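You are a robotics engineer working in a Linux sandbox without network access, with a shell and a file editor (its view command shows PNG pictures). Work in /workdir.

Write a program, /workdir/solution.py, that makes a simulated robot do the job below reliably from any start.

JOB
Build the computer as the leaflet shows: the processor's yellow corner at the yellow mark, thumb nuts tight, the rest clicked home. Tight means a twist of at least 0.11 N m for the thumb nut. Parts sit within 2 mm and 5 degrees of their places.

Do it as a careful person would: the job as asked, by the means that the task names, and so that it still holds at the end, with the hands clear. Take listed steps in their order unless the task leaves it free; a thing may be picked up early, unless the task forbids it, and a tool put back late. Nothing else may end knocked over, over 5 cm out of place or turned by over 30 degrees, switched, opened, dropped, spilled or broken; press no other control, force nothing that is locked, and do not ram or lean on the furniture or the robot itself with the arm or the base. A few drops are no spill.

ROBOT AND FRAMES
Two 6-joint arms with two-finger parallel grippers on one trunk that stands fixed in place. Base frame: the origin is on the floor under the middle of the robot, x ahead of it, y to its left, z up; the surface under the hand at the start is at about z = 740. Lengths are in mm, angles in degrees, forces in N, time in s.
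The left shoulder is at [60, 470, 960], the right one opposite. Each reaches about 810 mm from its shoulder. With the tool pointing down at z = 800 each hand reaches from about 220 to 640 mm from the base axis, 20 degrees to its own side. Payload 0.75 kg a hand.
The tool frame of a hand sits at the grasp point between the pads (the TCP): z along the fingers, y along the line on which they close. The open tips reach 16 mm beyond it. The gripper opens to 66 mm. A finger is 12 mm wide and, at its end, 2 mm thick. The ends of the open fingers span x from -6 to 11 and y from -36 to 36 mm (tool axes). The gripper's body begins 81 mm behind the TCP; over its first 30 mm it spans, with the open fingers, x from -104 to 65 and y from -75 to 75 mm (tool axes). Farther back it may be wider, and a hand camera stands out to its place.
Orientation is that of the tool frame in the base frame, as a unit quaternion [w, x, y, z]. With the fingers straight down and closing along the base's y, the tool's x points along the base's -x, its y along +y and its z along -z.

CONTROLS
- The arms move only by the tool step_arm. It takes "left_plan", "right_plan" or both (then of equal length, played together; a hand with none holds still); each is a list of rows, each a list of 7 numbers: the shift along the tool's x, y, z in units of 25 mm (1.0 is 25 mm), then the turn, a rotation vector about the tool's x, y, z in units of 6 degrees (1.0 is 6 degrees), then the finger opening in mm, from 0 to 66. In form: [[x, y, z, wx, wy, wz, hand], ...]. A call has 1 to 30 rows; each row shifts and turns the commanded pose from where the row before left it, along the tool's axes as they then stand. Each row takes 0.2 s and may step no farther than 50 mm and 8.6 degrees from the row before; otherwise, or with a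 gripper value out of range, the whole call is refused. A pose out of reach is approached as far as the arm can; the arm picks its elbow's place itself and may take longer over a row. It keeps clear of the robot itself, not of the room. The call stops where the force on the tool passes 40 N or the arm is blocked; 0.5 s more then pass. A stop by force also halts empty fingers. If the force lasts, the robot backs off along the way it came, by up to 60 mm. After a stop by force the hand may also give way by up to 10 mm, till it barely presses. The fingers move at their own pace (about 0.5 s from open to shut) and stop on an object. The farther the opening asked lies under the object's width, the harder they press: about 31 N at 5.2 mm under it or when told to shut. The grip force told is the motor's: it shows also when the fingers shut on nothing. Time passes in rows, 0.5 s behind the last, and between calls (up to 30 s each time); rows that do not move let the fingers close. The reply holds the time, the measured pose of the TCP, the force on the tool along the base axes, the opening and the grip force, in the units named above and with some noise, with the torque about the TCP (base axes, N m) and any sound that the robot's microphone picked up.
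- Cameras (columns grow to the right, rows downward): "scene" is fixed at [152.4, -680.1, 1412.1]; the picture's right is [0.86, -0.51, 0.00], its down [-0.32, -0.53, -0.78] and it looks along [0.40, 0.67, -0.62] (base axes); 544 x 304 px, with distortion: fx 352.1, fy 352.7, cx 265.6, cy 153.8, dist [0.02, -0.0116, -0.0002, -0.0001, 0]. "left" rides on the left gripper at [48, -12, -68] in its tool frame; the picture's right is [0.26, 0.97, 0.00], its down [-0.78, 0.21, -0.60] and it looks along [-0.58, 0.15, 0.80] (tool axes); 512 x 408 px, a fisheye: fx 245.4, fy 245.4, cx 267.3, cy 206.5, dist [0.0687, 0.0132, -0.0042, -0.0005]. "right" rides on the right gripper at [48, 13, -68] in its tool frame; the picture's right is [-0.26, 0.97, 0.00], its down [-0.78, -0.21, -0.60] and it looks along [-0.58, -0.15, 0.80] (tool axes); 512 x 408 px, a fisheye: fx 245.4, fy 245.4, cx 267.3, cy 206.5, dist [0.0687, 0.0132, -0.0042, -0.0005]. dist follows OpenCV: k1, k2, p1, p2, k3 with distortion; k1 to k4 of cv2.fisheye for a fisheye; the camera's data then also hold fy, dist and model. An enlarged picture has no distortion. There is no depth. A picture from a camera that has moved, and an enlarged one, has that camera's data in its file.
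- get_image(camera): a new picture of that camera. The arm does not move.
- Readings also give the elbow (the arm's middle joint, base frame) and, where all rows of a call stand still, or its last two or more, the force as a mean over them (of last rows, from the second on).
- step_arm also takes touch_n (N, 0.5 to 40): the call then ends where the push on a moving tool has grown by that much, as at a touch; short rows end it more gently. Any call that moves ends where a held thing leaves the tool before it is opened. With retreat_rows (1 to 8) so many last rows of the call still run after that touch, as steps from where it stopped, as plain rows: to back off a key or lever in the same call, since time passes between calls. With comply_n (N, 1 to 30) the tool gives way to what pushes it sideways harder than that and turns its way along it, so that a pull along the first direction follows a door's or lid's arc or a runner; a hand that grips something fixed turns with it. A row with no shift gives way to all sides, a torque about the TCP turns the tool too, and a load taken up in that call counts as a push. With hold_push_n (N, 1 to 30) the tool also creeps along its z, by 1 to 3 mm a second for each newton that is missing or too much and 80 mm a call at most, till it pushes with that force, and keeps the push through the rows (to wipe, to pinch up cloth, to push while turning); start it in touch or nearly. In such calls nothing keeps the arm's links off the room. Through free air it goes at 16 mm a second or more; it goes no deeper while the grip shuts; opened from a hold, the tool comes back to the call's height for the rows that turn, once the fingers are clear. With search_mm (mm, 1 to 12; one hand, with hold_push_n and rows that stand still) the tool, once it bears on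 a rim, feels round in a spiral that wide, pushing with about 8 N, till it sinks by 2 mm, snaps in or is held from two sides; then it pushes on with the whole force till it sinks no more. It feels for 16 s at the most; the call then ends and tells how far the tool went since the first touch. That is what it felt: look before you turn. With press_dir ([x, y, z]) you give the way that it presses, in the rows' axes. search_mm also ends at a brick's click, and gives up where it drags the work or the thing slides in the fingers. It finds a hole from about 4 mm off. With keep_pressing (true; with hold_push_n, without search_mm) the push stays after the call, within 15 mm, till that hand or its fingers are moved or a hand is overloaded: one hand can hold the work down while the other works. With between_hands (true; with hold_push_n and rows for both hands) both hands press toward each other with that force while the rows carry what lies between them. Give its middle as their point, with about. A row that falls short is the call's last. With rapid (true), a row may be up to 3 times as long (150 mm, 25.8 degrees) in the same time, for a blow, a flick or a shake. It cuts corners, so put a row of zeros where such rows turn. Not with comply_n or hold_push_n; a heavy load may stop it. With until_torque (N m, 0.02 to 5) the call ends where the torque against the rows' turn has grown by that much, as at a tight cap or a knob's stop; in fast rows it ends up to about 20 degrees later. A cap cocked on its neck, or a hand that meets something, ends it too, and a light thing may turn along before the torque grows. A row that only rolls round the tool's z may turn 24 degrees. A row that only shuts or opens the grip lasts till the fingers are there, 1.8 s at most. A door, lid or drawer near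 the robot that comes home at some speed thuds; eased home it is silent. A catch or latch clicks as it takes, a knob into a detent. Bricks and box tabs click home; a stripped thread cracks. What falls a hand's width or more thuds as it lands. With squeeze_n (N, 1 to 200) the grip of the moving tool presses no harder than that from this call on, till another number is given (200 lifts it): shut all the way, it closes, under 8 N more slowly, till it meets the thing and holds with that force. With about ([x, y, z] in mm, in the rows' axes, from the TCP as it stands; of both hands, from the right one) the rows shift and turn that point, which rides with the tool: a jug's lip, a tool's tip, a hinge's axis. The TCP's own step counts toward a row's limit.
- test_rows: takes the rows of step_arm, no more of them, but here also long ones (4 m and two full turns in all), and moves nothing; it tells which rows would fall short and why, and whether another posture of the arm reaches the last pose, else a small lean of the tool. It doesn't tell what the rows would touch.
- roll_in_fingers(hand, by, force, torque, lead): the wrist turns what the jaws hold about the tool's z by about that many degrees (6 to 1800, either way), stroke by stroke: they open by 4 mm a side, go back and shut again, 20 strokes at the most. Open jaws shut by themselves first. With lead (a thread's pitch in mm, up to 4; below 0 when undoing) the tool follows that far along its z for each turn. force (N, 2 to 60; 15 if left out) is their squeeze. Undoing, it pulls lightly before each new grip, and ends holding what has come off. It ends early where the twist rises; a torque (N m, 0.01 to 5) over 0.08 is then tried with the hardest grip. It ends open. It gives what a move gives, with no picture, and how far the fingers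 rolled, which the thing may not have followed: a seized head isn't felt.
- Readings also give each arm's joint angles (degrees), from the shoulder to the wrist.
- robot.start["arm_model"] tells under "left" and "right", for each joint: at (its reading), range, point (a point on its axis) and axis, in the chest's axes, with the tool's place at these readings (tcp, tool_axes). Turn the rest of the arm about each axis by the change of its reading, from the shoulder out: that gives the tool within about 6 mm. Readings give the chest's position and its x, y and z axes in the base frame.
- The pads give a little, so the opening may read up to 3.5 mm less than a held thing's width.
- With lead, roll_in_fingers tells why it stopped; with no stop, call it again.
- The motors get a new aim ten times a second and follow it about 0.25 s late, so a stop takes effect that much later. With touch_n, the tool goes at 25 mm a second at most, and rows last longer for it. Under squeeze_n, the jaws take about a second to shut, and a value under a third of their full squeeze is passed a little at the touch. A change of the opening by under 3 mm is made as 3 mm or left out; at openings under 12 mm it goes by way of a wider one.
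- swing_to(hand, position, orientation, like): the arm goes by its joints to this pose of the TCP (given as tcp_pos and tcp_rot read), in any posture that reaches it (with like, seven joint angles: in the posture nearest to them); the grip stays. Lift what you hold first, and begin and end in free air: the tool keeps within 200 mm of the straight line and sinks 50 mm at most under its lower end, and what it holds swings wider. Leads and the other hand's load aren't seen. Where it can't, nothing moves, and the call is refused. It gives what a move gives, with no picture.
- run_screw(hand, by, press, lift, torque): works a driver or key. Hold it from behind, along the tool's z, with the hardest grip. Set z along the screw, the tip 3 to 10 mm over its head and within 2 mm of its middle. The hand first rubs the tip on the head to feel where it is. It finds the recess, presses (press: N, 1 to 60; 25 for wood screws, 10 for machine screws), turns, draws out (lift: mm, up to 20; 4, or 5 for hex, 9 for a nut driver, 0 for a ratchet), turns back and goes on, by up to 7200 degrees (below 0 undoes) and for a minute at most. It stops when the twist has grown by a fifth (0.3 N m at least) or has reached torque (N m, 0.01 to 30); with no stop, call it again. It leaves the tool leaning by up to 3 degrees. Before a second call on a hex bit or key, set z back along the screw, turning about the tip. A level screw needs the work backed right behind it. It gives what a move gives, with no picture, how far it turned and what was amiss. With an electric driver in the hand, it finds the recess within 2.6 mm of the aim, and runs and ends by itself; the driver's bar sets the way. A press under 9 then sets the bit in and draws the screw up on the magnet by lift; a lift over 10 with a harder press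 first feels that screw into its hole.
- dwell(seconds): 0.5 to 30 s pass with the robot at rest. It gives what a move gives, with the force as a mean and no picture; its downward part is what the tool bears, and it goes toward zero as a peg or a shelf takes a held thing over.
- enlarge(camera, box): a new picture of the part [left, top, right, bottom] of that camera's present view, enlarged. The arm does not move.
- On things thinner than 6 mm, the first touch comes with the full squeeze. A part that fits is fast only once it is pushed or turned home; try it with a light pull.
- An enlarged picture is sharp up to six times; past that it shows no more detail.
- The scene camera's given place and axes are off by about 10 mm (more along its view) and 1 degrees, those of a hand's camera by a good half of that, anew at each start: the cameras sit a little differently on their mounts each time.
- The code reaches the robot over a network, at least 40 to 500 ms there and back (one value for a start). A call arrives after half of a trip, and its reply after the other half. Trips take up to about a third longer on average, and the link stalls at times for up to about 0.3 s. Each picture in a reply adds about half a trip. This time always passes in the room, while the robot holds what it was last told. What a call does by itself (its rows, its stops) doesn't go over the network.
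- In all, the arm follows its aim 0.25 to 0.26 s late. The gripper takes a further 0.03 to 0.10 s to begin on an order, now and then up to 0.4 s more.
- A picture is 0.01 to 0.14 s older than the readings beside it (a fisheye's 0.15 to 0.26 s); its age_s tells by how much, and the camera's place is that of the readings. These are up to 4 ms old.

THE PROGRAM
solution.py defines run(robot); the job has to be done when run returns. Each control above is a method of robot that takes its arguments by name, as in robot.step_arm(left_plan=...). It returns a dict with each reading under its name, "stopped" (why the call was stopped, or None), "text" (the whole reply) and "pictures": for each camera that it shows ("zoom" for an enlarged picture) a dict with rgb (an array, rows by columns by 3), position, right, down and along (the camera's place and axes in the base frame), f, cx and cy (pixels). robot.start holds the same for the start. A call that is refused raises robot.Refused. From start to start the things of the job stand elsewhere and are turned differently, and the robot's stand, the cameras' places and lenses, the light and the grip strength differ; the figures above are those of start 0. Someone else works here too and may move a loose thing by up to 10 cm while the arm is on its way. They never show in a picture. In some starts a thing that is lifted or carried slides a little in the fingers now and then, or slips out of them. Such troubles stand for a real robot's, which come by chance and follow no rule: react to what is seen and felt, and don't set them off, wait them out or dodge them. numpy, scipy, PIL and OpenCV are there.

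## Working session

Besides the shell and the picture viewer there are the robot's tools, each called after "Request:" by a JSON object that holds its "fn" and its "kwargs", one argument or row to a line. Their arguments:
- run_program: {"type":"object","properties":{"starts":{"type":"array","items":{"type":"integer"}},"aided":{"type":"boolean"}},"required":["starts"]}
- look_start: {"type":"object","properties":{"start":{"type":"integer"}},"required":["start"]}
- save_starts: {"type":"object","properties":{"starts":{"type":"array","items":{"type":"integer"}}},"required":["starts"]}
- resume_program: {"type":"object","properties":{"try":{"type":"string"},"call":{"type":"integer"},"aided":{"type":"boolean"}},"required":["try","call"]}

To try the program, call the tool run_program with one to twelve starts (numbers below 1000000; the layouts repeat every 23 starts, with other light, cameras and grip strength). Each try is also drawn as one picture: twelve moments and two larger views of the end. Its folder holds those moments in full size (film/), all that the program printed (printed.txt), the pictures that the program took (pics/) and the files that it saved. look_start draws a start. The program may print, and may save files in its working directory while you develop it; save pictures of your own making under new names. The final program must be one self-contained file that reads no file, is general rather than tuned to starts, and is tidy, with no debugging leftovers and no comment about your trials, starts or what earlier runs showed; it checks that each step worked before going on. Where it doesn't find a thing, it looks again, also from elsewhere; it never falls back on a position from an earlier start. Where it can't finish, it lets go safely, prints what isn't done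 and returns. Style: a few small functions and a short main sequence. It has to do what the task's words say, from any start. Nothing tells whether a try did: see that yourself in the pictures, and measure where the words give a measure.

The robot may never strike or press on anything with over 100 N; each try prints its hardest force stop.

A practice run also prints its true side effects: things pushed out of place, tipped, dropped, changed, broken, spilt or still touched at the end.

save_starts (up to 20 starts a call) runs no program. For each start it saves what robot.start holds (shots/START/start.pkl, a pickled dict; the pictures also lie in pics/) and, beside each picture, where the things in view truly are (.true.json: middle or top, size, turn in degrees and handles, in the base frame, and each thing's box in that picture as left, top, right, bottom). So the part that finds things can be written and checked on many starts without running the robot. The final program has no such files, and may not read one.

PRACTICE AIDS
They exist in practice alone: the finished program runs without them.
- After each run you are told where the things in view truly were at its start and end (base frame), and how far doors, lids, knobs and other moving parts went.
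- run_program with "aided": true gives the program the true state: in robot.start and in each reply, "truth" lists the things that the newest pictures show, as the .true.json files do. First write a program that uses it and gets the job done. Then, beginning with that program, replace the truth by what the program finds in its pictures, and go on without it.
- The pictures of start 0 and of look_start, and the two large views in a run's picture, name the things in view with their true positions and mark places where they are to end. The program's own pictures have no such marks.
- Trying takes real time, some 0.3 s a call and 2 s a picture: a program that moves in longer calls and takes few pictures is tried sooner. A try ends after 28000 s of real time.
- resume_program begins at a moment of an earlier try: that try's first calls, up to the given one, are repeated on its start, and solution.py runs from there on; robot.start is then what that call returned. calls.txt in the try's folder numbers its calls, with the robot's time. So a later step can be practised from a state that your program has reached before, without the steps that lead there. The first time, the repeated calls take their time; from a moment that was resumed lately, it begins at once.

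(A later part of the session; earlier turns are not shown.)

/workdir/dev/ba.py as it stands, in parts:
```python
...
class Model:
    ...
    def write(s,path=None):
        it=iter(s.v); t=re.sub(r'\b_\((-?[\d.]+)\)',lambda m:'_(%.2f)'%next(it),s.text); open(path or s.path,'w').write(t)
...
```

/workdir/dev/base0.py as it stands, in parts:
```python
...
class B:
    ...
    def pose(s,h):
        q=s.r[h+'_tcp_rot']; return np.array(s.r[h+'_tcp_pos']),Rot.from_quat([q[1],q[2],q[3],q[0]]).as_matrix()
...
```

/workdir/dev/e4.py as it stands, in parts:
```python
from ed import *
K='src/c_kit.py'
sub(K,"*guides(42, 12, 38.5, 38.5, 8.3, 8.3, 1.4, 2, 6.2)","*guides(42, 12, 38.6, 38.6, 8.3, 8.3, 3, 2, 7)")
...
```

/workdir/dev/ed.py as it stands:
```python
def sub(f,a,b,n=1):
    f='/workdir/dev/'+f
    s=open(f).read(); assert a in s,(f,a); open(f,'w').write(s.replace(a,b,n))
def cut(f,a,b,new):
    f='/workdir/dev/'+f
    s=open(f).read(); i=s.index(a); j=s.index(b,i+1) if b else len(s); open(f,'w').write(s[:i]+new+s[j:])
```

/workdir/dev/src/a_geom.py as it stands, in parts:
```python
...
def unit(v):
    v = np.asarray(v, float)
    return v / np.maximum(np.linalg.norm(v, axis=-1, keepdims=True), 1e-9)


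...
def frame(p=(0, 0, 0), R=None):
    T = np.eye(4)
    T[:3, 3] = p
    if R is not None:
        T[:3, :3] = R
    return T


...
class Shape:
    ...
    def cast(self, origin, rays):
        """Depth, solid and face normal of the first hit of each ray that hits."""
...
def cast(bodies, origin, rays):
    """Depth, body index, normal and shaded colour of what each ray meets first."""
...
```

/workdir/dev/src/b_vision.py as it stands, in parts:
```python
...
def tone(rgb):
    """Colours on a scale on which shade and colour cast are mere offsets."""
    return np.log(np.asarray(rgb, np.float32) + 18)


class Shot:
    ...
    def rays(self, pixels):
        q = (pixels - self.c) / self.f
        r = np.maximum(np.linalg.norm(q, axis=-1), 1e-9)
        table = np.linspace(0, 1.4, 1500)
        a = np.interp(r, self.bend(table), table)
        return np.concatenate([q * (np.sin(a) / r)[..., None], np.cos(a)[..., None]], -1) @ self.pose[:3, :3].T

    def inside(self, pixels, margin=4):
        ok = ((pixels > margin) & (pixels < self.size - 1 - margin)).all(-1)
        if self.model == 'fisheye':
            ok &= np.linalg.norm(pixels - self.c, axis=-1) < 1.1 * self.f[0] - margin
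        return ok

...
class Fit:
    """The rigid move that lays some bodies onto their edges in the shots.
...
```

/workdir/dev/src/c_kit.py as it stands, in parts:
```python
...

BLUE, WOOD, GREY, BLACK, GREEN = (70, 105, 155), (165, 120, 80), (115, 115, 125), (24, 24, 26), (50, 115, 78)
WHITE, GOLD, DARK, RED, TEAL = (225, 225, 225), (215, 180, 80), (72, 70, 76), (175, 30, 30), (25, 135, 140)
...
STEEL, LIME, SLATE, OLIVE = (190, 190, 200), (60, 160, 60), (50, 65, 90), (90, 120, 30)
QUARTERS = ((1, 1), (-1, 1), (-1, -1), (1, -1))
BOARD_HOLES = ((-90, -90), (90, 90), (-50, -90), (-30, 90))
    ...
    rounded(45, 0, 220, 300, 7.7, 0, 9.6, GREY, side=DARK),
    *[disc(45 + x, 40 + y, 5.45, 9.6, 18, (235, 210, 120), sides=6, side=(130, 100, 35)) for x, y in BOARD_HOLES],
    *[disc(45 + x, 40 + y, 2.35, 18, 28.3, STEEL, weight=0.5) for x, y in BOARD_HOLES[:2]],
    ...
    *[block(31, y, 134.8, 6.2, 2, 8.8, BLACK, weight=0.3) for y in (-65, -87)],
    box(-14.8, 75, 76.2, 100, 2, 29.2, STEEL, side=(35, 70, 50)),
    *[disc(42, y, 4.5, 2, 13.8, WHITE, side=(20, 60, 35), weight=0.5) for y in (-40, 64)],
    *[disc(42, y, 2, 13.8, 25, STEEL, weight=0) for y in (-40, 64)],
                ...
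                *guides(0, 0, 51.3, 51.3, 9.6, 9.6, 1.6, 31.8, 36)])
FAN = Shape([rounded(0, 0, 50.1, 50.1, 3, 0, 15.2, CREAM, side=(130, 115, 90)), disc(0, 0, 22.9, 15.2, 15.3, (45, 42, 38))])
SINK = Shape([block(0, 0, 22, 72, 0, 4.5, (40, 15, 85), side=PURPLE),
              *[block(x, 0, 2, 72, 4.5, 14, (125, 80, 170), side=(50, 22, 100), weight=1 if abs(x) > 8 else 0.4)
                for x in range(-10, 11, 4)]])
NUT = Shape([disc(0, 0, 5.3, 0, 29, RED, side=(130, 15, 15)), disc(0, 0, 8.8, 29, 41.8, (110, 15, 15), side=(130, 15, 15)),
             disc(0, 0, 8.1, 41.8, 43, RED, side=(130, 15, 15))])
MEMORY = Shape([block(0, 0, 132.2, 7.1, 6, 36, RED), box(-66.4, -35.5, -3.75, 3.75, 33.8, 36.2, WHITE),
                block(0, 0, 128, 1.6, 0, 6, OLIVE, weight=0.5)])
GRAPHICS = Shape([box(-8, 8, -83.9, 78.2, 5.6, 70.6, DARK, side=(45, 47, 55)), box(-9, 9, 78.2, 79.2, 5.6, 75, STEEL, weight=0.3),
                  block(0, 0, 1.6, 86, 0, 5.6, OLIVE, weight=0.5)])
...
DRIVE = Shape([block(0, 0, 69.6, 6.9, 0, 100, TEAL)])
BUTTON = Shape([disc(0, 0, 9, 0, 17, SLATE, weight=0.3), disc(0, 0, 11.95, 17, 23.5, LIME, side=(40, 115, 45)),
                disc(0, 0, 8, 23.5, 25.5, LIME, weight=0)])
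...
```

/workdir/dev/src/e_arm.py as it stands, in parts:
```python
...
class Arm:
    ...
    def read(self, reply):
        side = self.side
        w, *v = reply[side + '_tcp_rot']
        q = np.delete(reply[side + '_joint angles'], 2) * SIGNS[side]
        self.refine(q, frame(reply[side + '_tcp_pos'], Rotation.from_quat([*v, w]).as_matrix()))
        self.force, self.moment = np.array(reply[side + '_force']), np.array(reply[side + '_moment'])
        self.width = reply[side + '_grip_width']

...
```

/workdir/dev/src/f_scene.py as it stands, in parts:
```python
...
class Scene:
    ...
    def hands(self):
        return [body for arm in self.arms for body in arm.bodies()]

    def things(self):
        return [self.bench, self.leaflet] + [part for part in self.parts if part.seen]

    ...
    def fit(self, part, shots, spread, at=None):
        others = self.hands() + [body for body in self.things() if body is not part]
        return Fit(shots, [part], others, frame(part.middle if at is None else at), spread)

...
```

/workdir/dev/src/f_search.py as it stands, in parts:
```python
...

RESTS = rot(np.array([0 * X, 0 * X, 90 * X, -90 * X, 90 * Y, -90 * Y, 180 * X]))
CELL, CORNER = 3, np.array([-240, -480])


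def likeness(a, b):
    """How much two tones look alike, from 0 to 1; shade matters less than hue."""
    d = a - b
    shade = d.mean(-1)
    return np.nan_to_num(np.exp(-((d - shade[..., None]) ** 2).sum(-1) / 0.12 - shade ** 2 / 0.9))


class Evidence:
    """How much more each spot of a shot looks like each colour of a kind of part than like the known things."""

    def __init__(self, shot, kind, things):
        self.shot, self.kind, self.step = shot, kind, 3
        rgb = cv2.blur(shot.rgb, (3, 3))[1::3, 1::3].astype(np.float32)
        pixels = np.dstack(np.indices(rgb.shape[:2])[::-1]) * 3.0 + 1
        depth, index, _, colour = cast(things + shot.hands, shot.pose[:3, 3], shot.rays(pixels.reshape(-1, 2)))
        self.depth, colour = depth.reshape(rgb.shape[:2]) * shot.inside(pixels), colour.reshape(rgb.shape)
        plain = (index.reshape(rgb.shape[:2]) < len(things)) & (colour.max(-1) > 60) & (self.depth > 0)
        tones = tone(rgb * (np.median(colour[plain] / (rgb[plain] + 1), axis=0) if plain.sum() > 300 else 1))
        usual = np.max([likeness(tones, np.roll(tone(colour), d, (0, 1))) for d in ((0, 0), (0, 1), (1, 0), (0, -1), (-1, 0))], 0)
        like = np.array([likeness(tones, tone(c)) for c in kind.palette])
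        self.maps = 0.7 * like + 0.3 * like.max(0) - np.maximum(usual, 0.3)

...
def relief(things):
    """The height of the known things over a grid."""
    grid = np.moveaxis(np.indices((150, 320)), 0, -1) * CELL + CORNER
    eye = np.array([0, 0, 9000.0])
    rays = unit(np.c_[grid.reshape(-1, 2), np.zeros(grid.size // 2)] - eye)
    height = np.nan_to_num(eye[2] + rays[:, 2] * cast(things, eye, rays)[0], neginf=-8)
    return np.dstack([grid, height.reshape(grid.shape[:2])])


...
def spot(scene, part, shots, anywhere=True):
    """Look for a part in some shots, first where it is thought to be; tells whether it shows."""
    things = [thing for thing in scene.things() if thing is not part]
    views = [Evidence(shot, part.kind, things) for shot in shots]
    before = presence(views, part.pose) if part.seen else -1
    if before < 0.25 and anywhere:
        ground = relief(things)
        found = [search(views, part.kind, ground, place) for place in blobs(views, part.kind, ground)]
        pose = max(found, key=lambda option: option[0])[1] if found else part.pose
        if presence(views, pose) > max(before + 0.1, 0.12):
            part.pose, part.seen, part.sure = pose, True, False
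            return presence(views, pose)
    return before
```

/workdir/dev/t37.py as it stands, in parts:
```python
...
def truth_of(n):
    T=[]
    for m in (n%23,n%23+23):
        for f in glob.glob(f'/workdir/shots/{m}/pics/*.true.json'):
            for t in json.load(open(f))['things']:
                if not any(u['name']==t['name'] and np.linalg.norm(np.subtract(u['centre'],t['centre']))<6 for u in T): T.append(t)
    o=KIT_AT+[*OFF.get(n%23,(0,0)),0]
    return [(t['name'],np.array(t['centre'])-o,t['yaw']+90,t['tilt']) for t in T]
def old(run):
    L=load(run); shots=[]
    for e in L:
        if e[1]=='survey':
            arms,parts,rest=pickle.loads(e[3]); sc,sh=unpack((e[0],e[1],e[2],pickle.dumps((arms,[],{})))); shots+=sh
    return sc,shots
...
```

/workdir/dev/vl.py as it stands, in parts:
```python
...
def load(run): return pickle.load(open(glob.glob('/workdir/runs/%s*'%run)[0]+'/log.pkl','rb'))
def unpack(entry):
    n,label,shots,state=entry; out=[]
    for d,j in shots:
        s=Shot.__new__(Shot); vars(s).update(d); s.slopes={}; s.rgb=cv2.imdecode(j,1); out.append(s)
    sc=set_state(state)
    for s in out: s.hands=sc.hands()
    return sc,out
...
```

```bash
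cd /workdir/dev; sed -i 's/self.depth, colour = depth.reshape(rgb.shape\[:2\]) \* shot.inside(pixels), colour/self.depth, colour = np.where(shot.inside(pixels), depth.reshape(rgb.shape[:2]), 0), colour/' src/f_search.py; cat > t38.py <<'EOF'
exec(open("t37.py").read().split("if __name__")[0])
from collections import defaultdict
D=defaultdict(list); gains=[]
for n in (23,27,30,31,37,40,42,45):
    sc,shots=old('025_start%d'%n); T=truth_of(n)
    for p in sc.parts[1:]:
        p.seen=any(p.kind.name.split()[-1] in a and np.linalg.norm(c-p.middle)<9 and tl<5 and abs(y)<5 for a,c,y,tl in T)
    for s in shots:
        px=np.dstack(np.indices((408,512))[::-1])[::2,::2].astype(float); things=sc.things()
        d,ix,nrm,col=cast(things+s.hands,s.pose[:3,3],s.rays(px.reshape(-1,2))); sh=px.shape[:2]
        col=col.reshape(*sh,3); ix=ix.reshape(sh); rgb=s.rgb[::2,::2].astype(float); nz=nrm[:,2].reshape(sh)
        raw=np.nan_to_num(col/(0.65+0.35*np.clip(nz[...,None],-0.5,1))).round()
        ins=s.inside(px); plain=(ix<len(things))&(np.nan_to_num(col).max(-1)>60)&ins
        mat=ins&(ix==0)&(raw==BLUE).all(-1)
        g=np.median(col[plain]/(rgb[plain]+1),0); gains.append(np.r_[g,np.median(col[mat]/(rgb[mat]+1),0)]); rgb*=g
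        key=(raw@[1,256,65536]+ix*2**24).astype(np.float64); core=(cv2.erode(key,np.ones((2,2)))==cv2.dilate(key,np.ones((2,2))))&ins&(ix>=0)&(ix<len(things))
        for k in np.unique(key[core]):
            m=core&(key==k); i=ix[m][0]
            D[(getattr(getattr(things[i],'kind',None),'name','bench%d'%i),tuple(raw[m][0].astype(int).tolist()))].append(rgb[m][::max(1,m.sum()//300)])
print(np.mean(gains,0),np.std(gains,0))
for k,v in sorted(D.items()):
    v=np.vstack(v)
    if len(v)<150: continue
    t=tone(v); m=np.median(t,0); d=t-m; sh=d.mean(1); h=np.linalg.norm(d-sh[:,None],axis=1)
    print('%-14s %-16s n%5d'%(*k,len(v)),(np.exp(m)-18).round().astype(int),'hue 50/80%%: %.2f %.2f'%tuple(np.percentile(h,[50,80])),'shade 10/90: %.2f %.2f'%tuple(np.percentile(sh,[10,90])))
EOF
python t38.py
```

```text
[1.05 1.12 1.18 0.93 1.11 1.32] [0.16 0.16 0.16 0.16 0.18 0.22]
bench0         (50, 65, 90)     n 4049 [36 52 69] hue 50/80%: 0.05 0.10 shade 10/90: -0.45 0.25
bench0         (70, 105, 155)   n19619 [ 77 106 139] hue 50/80%: 0.04 0.06 shade 10/90: -0.39 0.16
bench0         (165, 120, 80)   n20574 [129 105  79] hue 50/80%: 0.05 0.09 shade 10/90: -0.27 0.18
bench1         (225, 225, 225)  n20020 [151 131 108] hue 50/80%: 0.19 0.25 shade 10/90: -0.39 0.49
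cooler         (150, 75, 35)    n 5708 [120  70  33] hue 50/80%: 0.15 0.29 shade 10/90: -0.52 0.51
cooler         (190, 190, 200)  n  967 [190 198 196] hue 50/80%: 0.04 0.08 shade 10/90: -0.43 0.28
drive          (25, 135, 140)   n16692 [ 63 124 132] hue 50/80%: 0.24 0.39 shade 10/90: -0.57 0.51
fan            (45, 42, 38)     n 5466 [57 57 53] hue 50/80%: 0.09 0.13 shade 10/90: -0.45 0.50
fan            (130, 115, 90)   n  998 [102 102  91] hue 50/80%: 0.04 0.08 shade 10/90: -0.43 0.09
fan            (215, 195, 160)  n 1261 [226 226 212] hue 50/80%: 0.04 0.07 shade 10/90: -0.13 0.22
graphics card  (45, 47, 55)     n10668 [42 49 57] hue 50/80%: 0.06 0.10 shade 10/90: -0.32 0.27
graphics card  (72, 70, 76)     n 8621 [77 82 86] hue 50/80%: 0.03 0.05 shade 10/90: -0.30 0.51
graphics card  (190, 190, 200)  n  962 [58 76 95] hue 50/80%: 0.11 0.16 shade 10/90: -0.07 0.11
memory stick   (175, 30, 30)    n14607 [120  38  45] hue 50/80%: 0.18 0.29 shade 10/90: -0.32 0.60
memory stick   (225, 225, 225)  n 1867 [237 244 259] hue 50/80%: 0.03 0.06 shade 10/90: -0.17 0.20
motherboard    (20, 60, 35)     n  361 [39 63 52] hue 50/80%: 0.11 0.16 shade 10/90: -0.44 0.68
motherboard    (24, 24, 26)     n 7999 [48 58 54] hue 50/80%: 0.05 0.08 shade 10/90: -0.51 0.37
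motherboard    (35, 70, 50)     n 2888 [40 66 53] hue 50/80%: 0.08 0.14 shade 10/90: -0.17 0.45
motherboard    (50, 115, 78)    n12738 [ 66 109  89] hue 50/80%: 0.05 0.09 shade 10/90: -0.15 0.12
motherboard    (72, 70, 76)     n 5193 [78 88 85] hue 50/80%: 0.04 0.06 shade 10/90: -0.22 0.17
motherboard    (115, 115, 125)  n 2866 [106 116 118] hue 50/80%: 0.03 0.05 shade 10/90: -0.10 0.10
motherboard    (190, 190, 200)  n 4939 [210 232 229] hue 50/80%: 0.04 0.05 shade 10/90: -0.27 0.11
motherboard    (215, 180, 80)   n 4989 [170 160  94] hue 50/80%: 0.04 0.07 shade 10/90: -0.14 0.20
motherboard    (225, 225, 225)  n 3865 [167 184 176] hue 50/80%: 0.04 0.06 shade 10/90: -0.48 0.22
plate          (8, 8, 8)        n 1129 [15 16 17] hue 50/80%: 0.04 0.07 shade 10/90: -0.35 0.65
plate          (24, 24, 26)     n14813 [26 28 30] hue 50/80%: 0.04 0.06 shade 10/90: -0.57 0.68
plate          (72, 70, 76)     n 1172 [58 66 73] hue 50/80%: 0.07 0.09 shade 10/90: -0.62 0.26
plate          (115, 115, 125)  n19625 [112 121 129] hue 50/80%: 0.03 0.05 shade 10/90: -0.12 0.19
plate          (130, 100, 35)   n  264 [59 52 30] hue 50/80%: 0.14 0.26 shade 10/90: -0.26 0.43
power button   (60, 160, 60)    n 1020 [ 92 186 101] hue 50/80%: 0.10 0.16 shade 10/90: -0.22 0.28
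processor      (165, 165, 160)  n 4441 [149 161 153] hue 50/80%: 0.03 0.05 shade 10/90: -0.13 0.07
processor      (240, 215, 80)   n  188 [236 233 116] hue 50/80%: 0.13 0.21 shade 10/90: -0.15 0.08
sound card     (190, 190, 200)  n  830 [ 56  76 101] hue 50/80%: 0.05 0.10 shade 10/90: -0.09 0.08
sound card     (220, 175, 45)   n 5263 [230 209  84] hue 50/80%: 0.07 0.16 shade 10/90: -0.28 0.15
thumb nut      (130, 15, 15)    n 1567 [50 12 15] hue 50/80%: 0.21 0.41 shade 10/90: -0.17 0.32
thumb nut      (175, 30, 30)    n 1204 [142  33  28] hue 50/80%: 0.10 0.18 shade 10/90: -0.26 0.29
```

```bash
cd /workdir/dev; cat > t39.py <<'EOF'
exec(open("vl.py").read())
def say(*a): pass
out=[]
for run in ('040_start75','040_start144'):
    L=load(run)
    for e in L[2::3]:
        sc,sh=unpack(e); held=[a.held for a in sc.arms if a.held]
        marks=sc.marks(); f=Fit(sh[:1],marks,sc.hands()+[b for b in sc.things() if b not in marks],frame(sh[0].pose[:3,3]),np.array([1,1,1,.3,.3,.3]),False)
        g=sc.fit(held[0],sh,np.array([1,1,1,1,1,1.])).score if held else np.nan
        out.append((f.score,f.count,g))
print(np.nanmean(out,0),np.nanpercentile(out,10,axis=0))
EOF
python t39.py; python - <<'EOF'
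from ed import *
K='src/c_kit.py'
cut(K,"BLUE, WOOD, GREY","QUARTERS",'''BLUE, WOOD, GREY, BLACK, GREEN = (77, 106, 139), (135, 108, 80), (112, 121, 129), (28, 30, 32), (64, 110, 88)
WHITE, GOLD, DARK, RED, TEAL = (215, 225, 228), (170, 160, 94), (75, 82, 86), (142, 33, 30), (50, 145, 152)
YELLOW, COPPER, PURPLE, CREAM = (230, 209, 84), (140, 80, 38), (80, 45, 125), (226, 226, 212)
STEEL, LIME, SLATE, OLIVE = (200, 215, 215), (90, 186, 100), (50, 70, 95), (100, 110, 35)
ROSE, MAROON, MOSS = (165, 50, 58), (95, 20, 22), (55, 95, 78)
''')
s=open(K).read()
s=s.replace("(130, 15, 15)","MAROON").replace("(110, 15, 15)","MAROON").replace("7.1, 6, 36, RED)","7.1, 6, 36, ROSE)").replace("side=(20, 60, 35)","side=MOSS").replace("side=(35, 70, 50)","side=MOSS")
s=s.replace("(165, 165, 160)","(150, 161, 154)").replace("(240, 215, 80)","YELLOW").replace("side=(130, 115, 90)","side=(157, 157, 140)").replace("(45, 42, 38)","(57, 57, 53)")
s=s.replace("side=(45, 47, 55)","side=(60, 70, 80)").replace("side=(40, 115, 45)","side=(60, 135, 70)").replace("(235, 210, 120), sides=6, side=(130, 100, 35)","(225, 215, 140), sides=6, side=(95, 82, 45)")
s=s.replace("(40, 15, 85), side=PURPLE","(38, 18, 78), side=PURPLE").replace("(125, 80, 170), side=(50, 22, 100)","(125, 85, 165), side=(50, 28, 95)")
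open(K,'w').write(s)
cut('src/f_search.py','def likeness(','class Evidence','''def likeness(seen, meant):
    """How much tones look like those that are meant, from 0 to 1; hue matters most, then its depth, least the shade."""
    shade = (seen - meant).mean(-1, keepdims=True)
    off, tint = seen - meant - shade, meant - meant.mean(-1, keepdims=True)
    depth, along = np.linalg.norm(tint, axis=-1), (off * unit(tint)).sum(-1)
    across = (off ** 2).sum(-1) - along ** 2
    return np.nan_to_num(np.exp(-(along / (0.16 + 0.4 * depth)) ** 2 - across / (0.16 + 0.2 * depth) ** 2 - shade[..., 0] ** 2))


''')
EOF
python t39.py;  python t37.py '[23,27]'
```

```text
[  0.66 509.02   0.62] [ 0.53 93.    0.51]
[  0.69 570.41   0.64] [  0.58 103.5    0.55]
23 8 moth 0.46 proc 0.40 cool 0.35 thum 0.21 !thum -0.92 thum 0.19 !thum -0.93 fan 0.38 heat 0.27 memo 0.17 memo 0.17 !soun -0.83 grap 0.25 powe 0.32 driv 0.10 driv 0.06 8s
    thumb nut 0.25 [-94.59  64.73   7.51] [ 0.41  0.73 -0.49] tilt 84/84 head 106 134/17 3.3s
    thumb nut 0.24 [-191.07  -21.52    1.94] [-0.07  0.48 -1.06] tilt 97/97 head -122 -168/-31 1.9s
    sound card 0.41 [ -56.   -205.6     8.23] [0.   1.4  0.23] tilt 89/90 head -81 36/-83 5.8s
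27 8 moth 0.48 proc 0.41 !cool -0.57 thum 0.22 !thum -0.78 thum 0.24 thum 0.20 fan 0.42 !heat -0.89 memo 0.20 memo 0.23 soun 0.04 grap 0.25 powe 0.35 driv 0.12 driv 0.09 7s
    cooler 0.15 [-244.33  374.     10.11] [-96.33  15.    -7.89] tilt 180/0 head 68 -168/-86 5.9s
    thumb nut 0.23 [-114.15   62.85    7.12] [-0.15  0.85 -0.88] tilt 85/84 head -1 88/269 1.9s
    heat sink 0.43 [-193.34   95.57   -0.84] [-0.34 -0.43 -4.84] tilt 179/32 head -9 -6/171 1.6s
```

```bash
cd /workdir/dev; python - <<'EOF'
from ed import *
F='src/f_search.py'
sub(F,"-90 * Y, 180 * X]))\nCELL, CORNER = 3, np.array([-240, -480])","-90 * Y]))\nCELL, CORNER = 3, np.array([-222, -450])")
sub(F,"np.indices((150, 320))","np.indices((140, 301))")
sub(F,"        usual = np.max(","        colour[np.isnan(colour[..., 0])] = WOOD\n        usual = np.max(")
sub(F,"if before < 0.25 and anywhere:","if before < -0.15 and anywhere:")
sub(F,"> max(before + 0.1, 0.12):","> 0:")
EOF
python t37.py '[27,30,31,37,40,42,45]'
```

```text
27 8 moth 0.48 proc 0.41 !cool -0.57 thum 0.22 !thum -0.78 thum 0.24 thum 0.20 fan 0.42 !heat -0.89 memo 0.20 memo 0.23 soun 0.04 grap 0.25 powe 0.35 driv 0.12 driv 0.09 8s
    cooler 0.23 [-149.38  358.     19.  ] [-1.38 -1.    1.  ] tilt 2/0 head -31 -85/-86 6.6s
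    thumb nut 0.23 [-114.08   62.76    7.11] [-0.08  0.76 -0.89] tilt 85/84 head 0 89/269 2.0s
    heat sink 0.38 [-194.19   94.21    3.  ] [-1.19 -1.79 -1.  ] tilt 22/32 head 171 170/171 1.8s
30 8 moth 0.48 proc 0.36 cool 0.31 !thum -0.91 !thum -0.94 !thum -0.94 !thum -0.93 fan 0.40 heat 0.30 memo 0.21 memo 0.22 soun 0.19 grap 0.27 powe 0.30 driv 0.10 driv 0.06 8s
    thumb nut 0.31 [-210.37  145.24   -1.18] [-0.37  0.24 -1.18] tilt 83/84 head -118 52/-24 6.2s
    thumb nut 0.27 [-201.66   51.58   -0.58] [ 1.34  0.58 -0.58] tilt 88/84 head -61 28/-82 5.1s
    thumb nut 0.27 [-195.97  -41.02    0.53] [0.03 0.98 0.53] tilt 81/84 head -102 -129/235 3.6s
    thumb nut 0.24 [-151.47   81.57    7.03] [-0.47 -0.43 -0.97] tilt 82/84 head 63 -27/262 2.1s
31 8 moth 0.39 proc 0.40 cool 0.39 !thum -0.90 !thum -0.95 !thum -0.94 !thum -0.93 fan 0.42 !heat -0.87 memo 0.20 memo 0.22 soun 0.27 grap 0.25 powe 0.36 driv 0.11 driv 0.07 8s
    thumb nut 0.29 [-144.58   56.63    6.32] [-0.58 -1.37 -1.68] tilt 81/84 head 89 -28/-2 6.6s
    thumb nut 0.29 [-196.63   18.66   -0.57] [ 1.37 -0.34 -0.57] tilt 85/84 head -76 14/262 5.0s
    thumb nut 0.26 [-185.12  194.26    3.47] [-0.12  0.26 -1.53] tilt 100/100 head -170 -130/-79 3.6s
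    thumb nut 0.24 [-182.19  -61.04    3.72] [-0.19 -0.04 -1.28] tilt 106/102 head -172 -79/-84 2.0s
    heat sink 0.39 [-187.55 -150.05    4.36] [-0.55 -0.05  0.36] tilt 29/33 head -180 177/0 1.9s
37 8 moth 0.46 proc 0.41 !cool -0.74 !thum -0.90 thum 0.20 !thum -0.95 thum 0.18 fan 0.41 !heat -0.87 memo 0.19 memo 0.20 soun 0.11 grap 0.26 powe 0.34 driv 0.10 driv 0.07 8s
    cooler 0.32 [-140.32  386.73   18.63] [-0.32 -0.27  0.63] tilt 2/0 head -16 -95/265 6.7s
    thumb nut 0.30 [-194.23   61.6    -2.12] [-0.23 -1.4  -2.12] tilt 82/84 head 85 -8/-86 3.8s
    thumb nut 0.23 [-193.79  178.81    2.53] [-2.79  0.81 -1.47] tilt 100/98 head 179 -90/269 2.2s
    heat sink 0.35 [-191.29 -225.91   -0.32] [-2.29 -2.91 -3.32] tilt 3/28 head 180 -179/179 1.8s
40 8 moth 0.49 proc 0.40 cool 0.28 !thum -0.91 !thum -0.92 thum 0.17 !thum -0.93 !fan -0.92 heat 0.26 memo 0.18 memo 0.18 soun 0.08 grap 0.21 powe 0.33 driv 0.08 driv 0.06 8s
    thumb nut 0.25 [-190.09  144.58   -0.26] [ 1.91  0.58 -0.26] tilt 86/84 head 105 50/-55 6.9s
    thumb nut 0.25 [-208.17  102.79   -1.59] [-1.17  1.79 -0.59] tilt 80/79 head 19 -96/183 5.3s
    thumb nut 0.21 [-199.84    2.73   -0.84] [-1.84  1.73 -3.84] tilt 86/97 head 157 -113/246 2.3s
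    fan 0.39 [-245.78  455.24   -0.31] [-102.78  833.24   -7.31] tilt 0/0 head -140 -106/188 6.8s
42 8 moth 0.39 proc 0.37 cool 0.32 thum 0.21 thum 0.20 thum 0.20 !thum -0.93 fan 0.42 !heat -0.82 memo 0.20 memo 0.22 soun 0.18 grap 0.28 !powe -0.64 driv 0.10 driv 0.09 9s
    thumb nut 0.32 [-208.63  -11.1    -0.44] [-1.63 -0.1  -0.44] tilt 85/84 head 132 157/-55 2.2s
    heat sink 0.39 [-154.52 -367.36    7.31] [0.48 0.64 0.31] tilt 0/0 head -133 155/-25 1.9s
    power button 0.36 [-126.27 -220.39   13.55] [-0.27 -1.39  0.55] tilt 7/0 head 50 127/249 6.8s
45 8 moth 0.42 proc 0.39 cool 0.34 thum 0.22 !thum -0.82 !thum -0.89 !thum -0.93 fan 0.41 !heat -0.88 memo 0.20 memo 0.22 soun -0.03 grap 0.27 !powe -0.54 driv 0.12 driv 0.10 8s
    thumb nut 0.26 [-145.87   77.93    6.82] [ 0.13  0.93 -1.18] tilt 86/84 head -11 78/257 5.1s
    thumb nut 0.26 [-190.55 -118.64    2.04] [ 0.45 -0.64 -1.96] tilt 99/97 head -128 -36/-34 3.7s
    thumb nut 0.24 [-200.82  -43.65    0.46] [-1.82  0.35 -2.54] tilt 91/98 head -177 -87/-89 2.2s
    heat sink 0.36 [-200.41 -198.83   -0.86] [-0.41  0.17  0.14] tilt 1/0 head 174 176/-3 1.9s
    power button 0.39 [-110.96 -214.28   13.29] [ 1.04 -0.28  0.29] tilt 4/0 head 163 -122/-64 6.6s
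```

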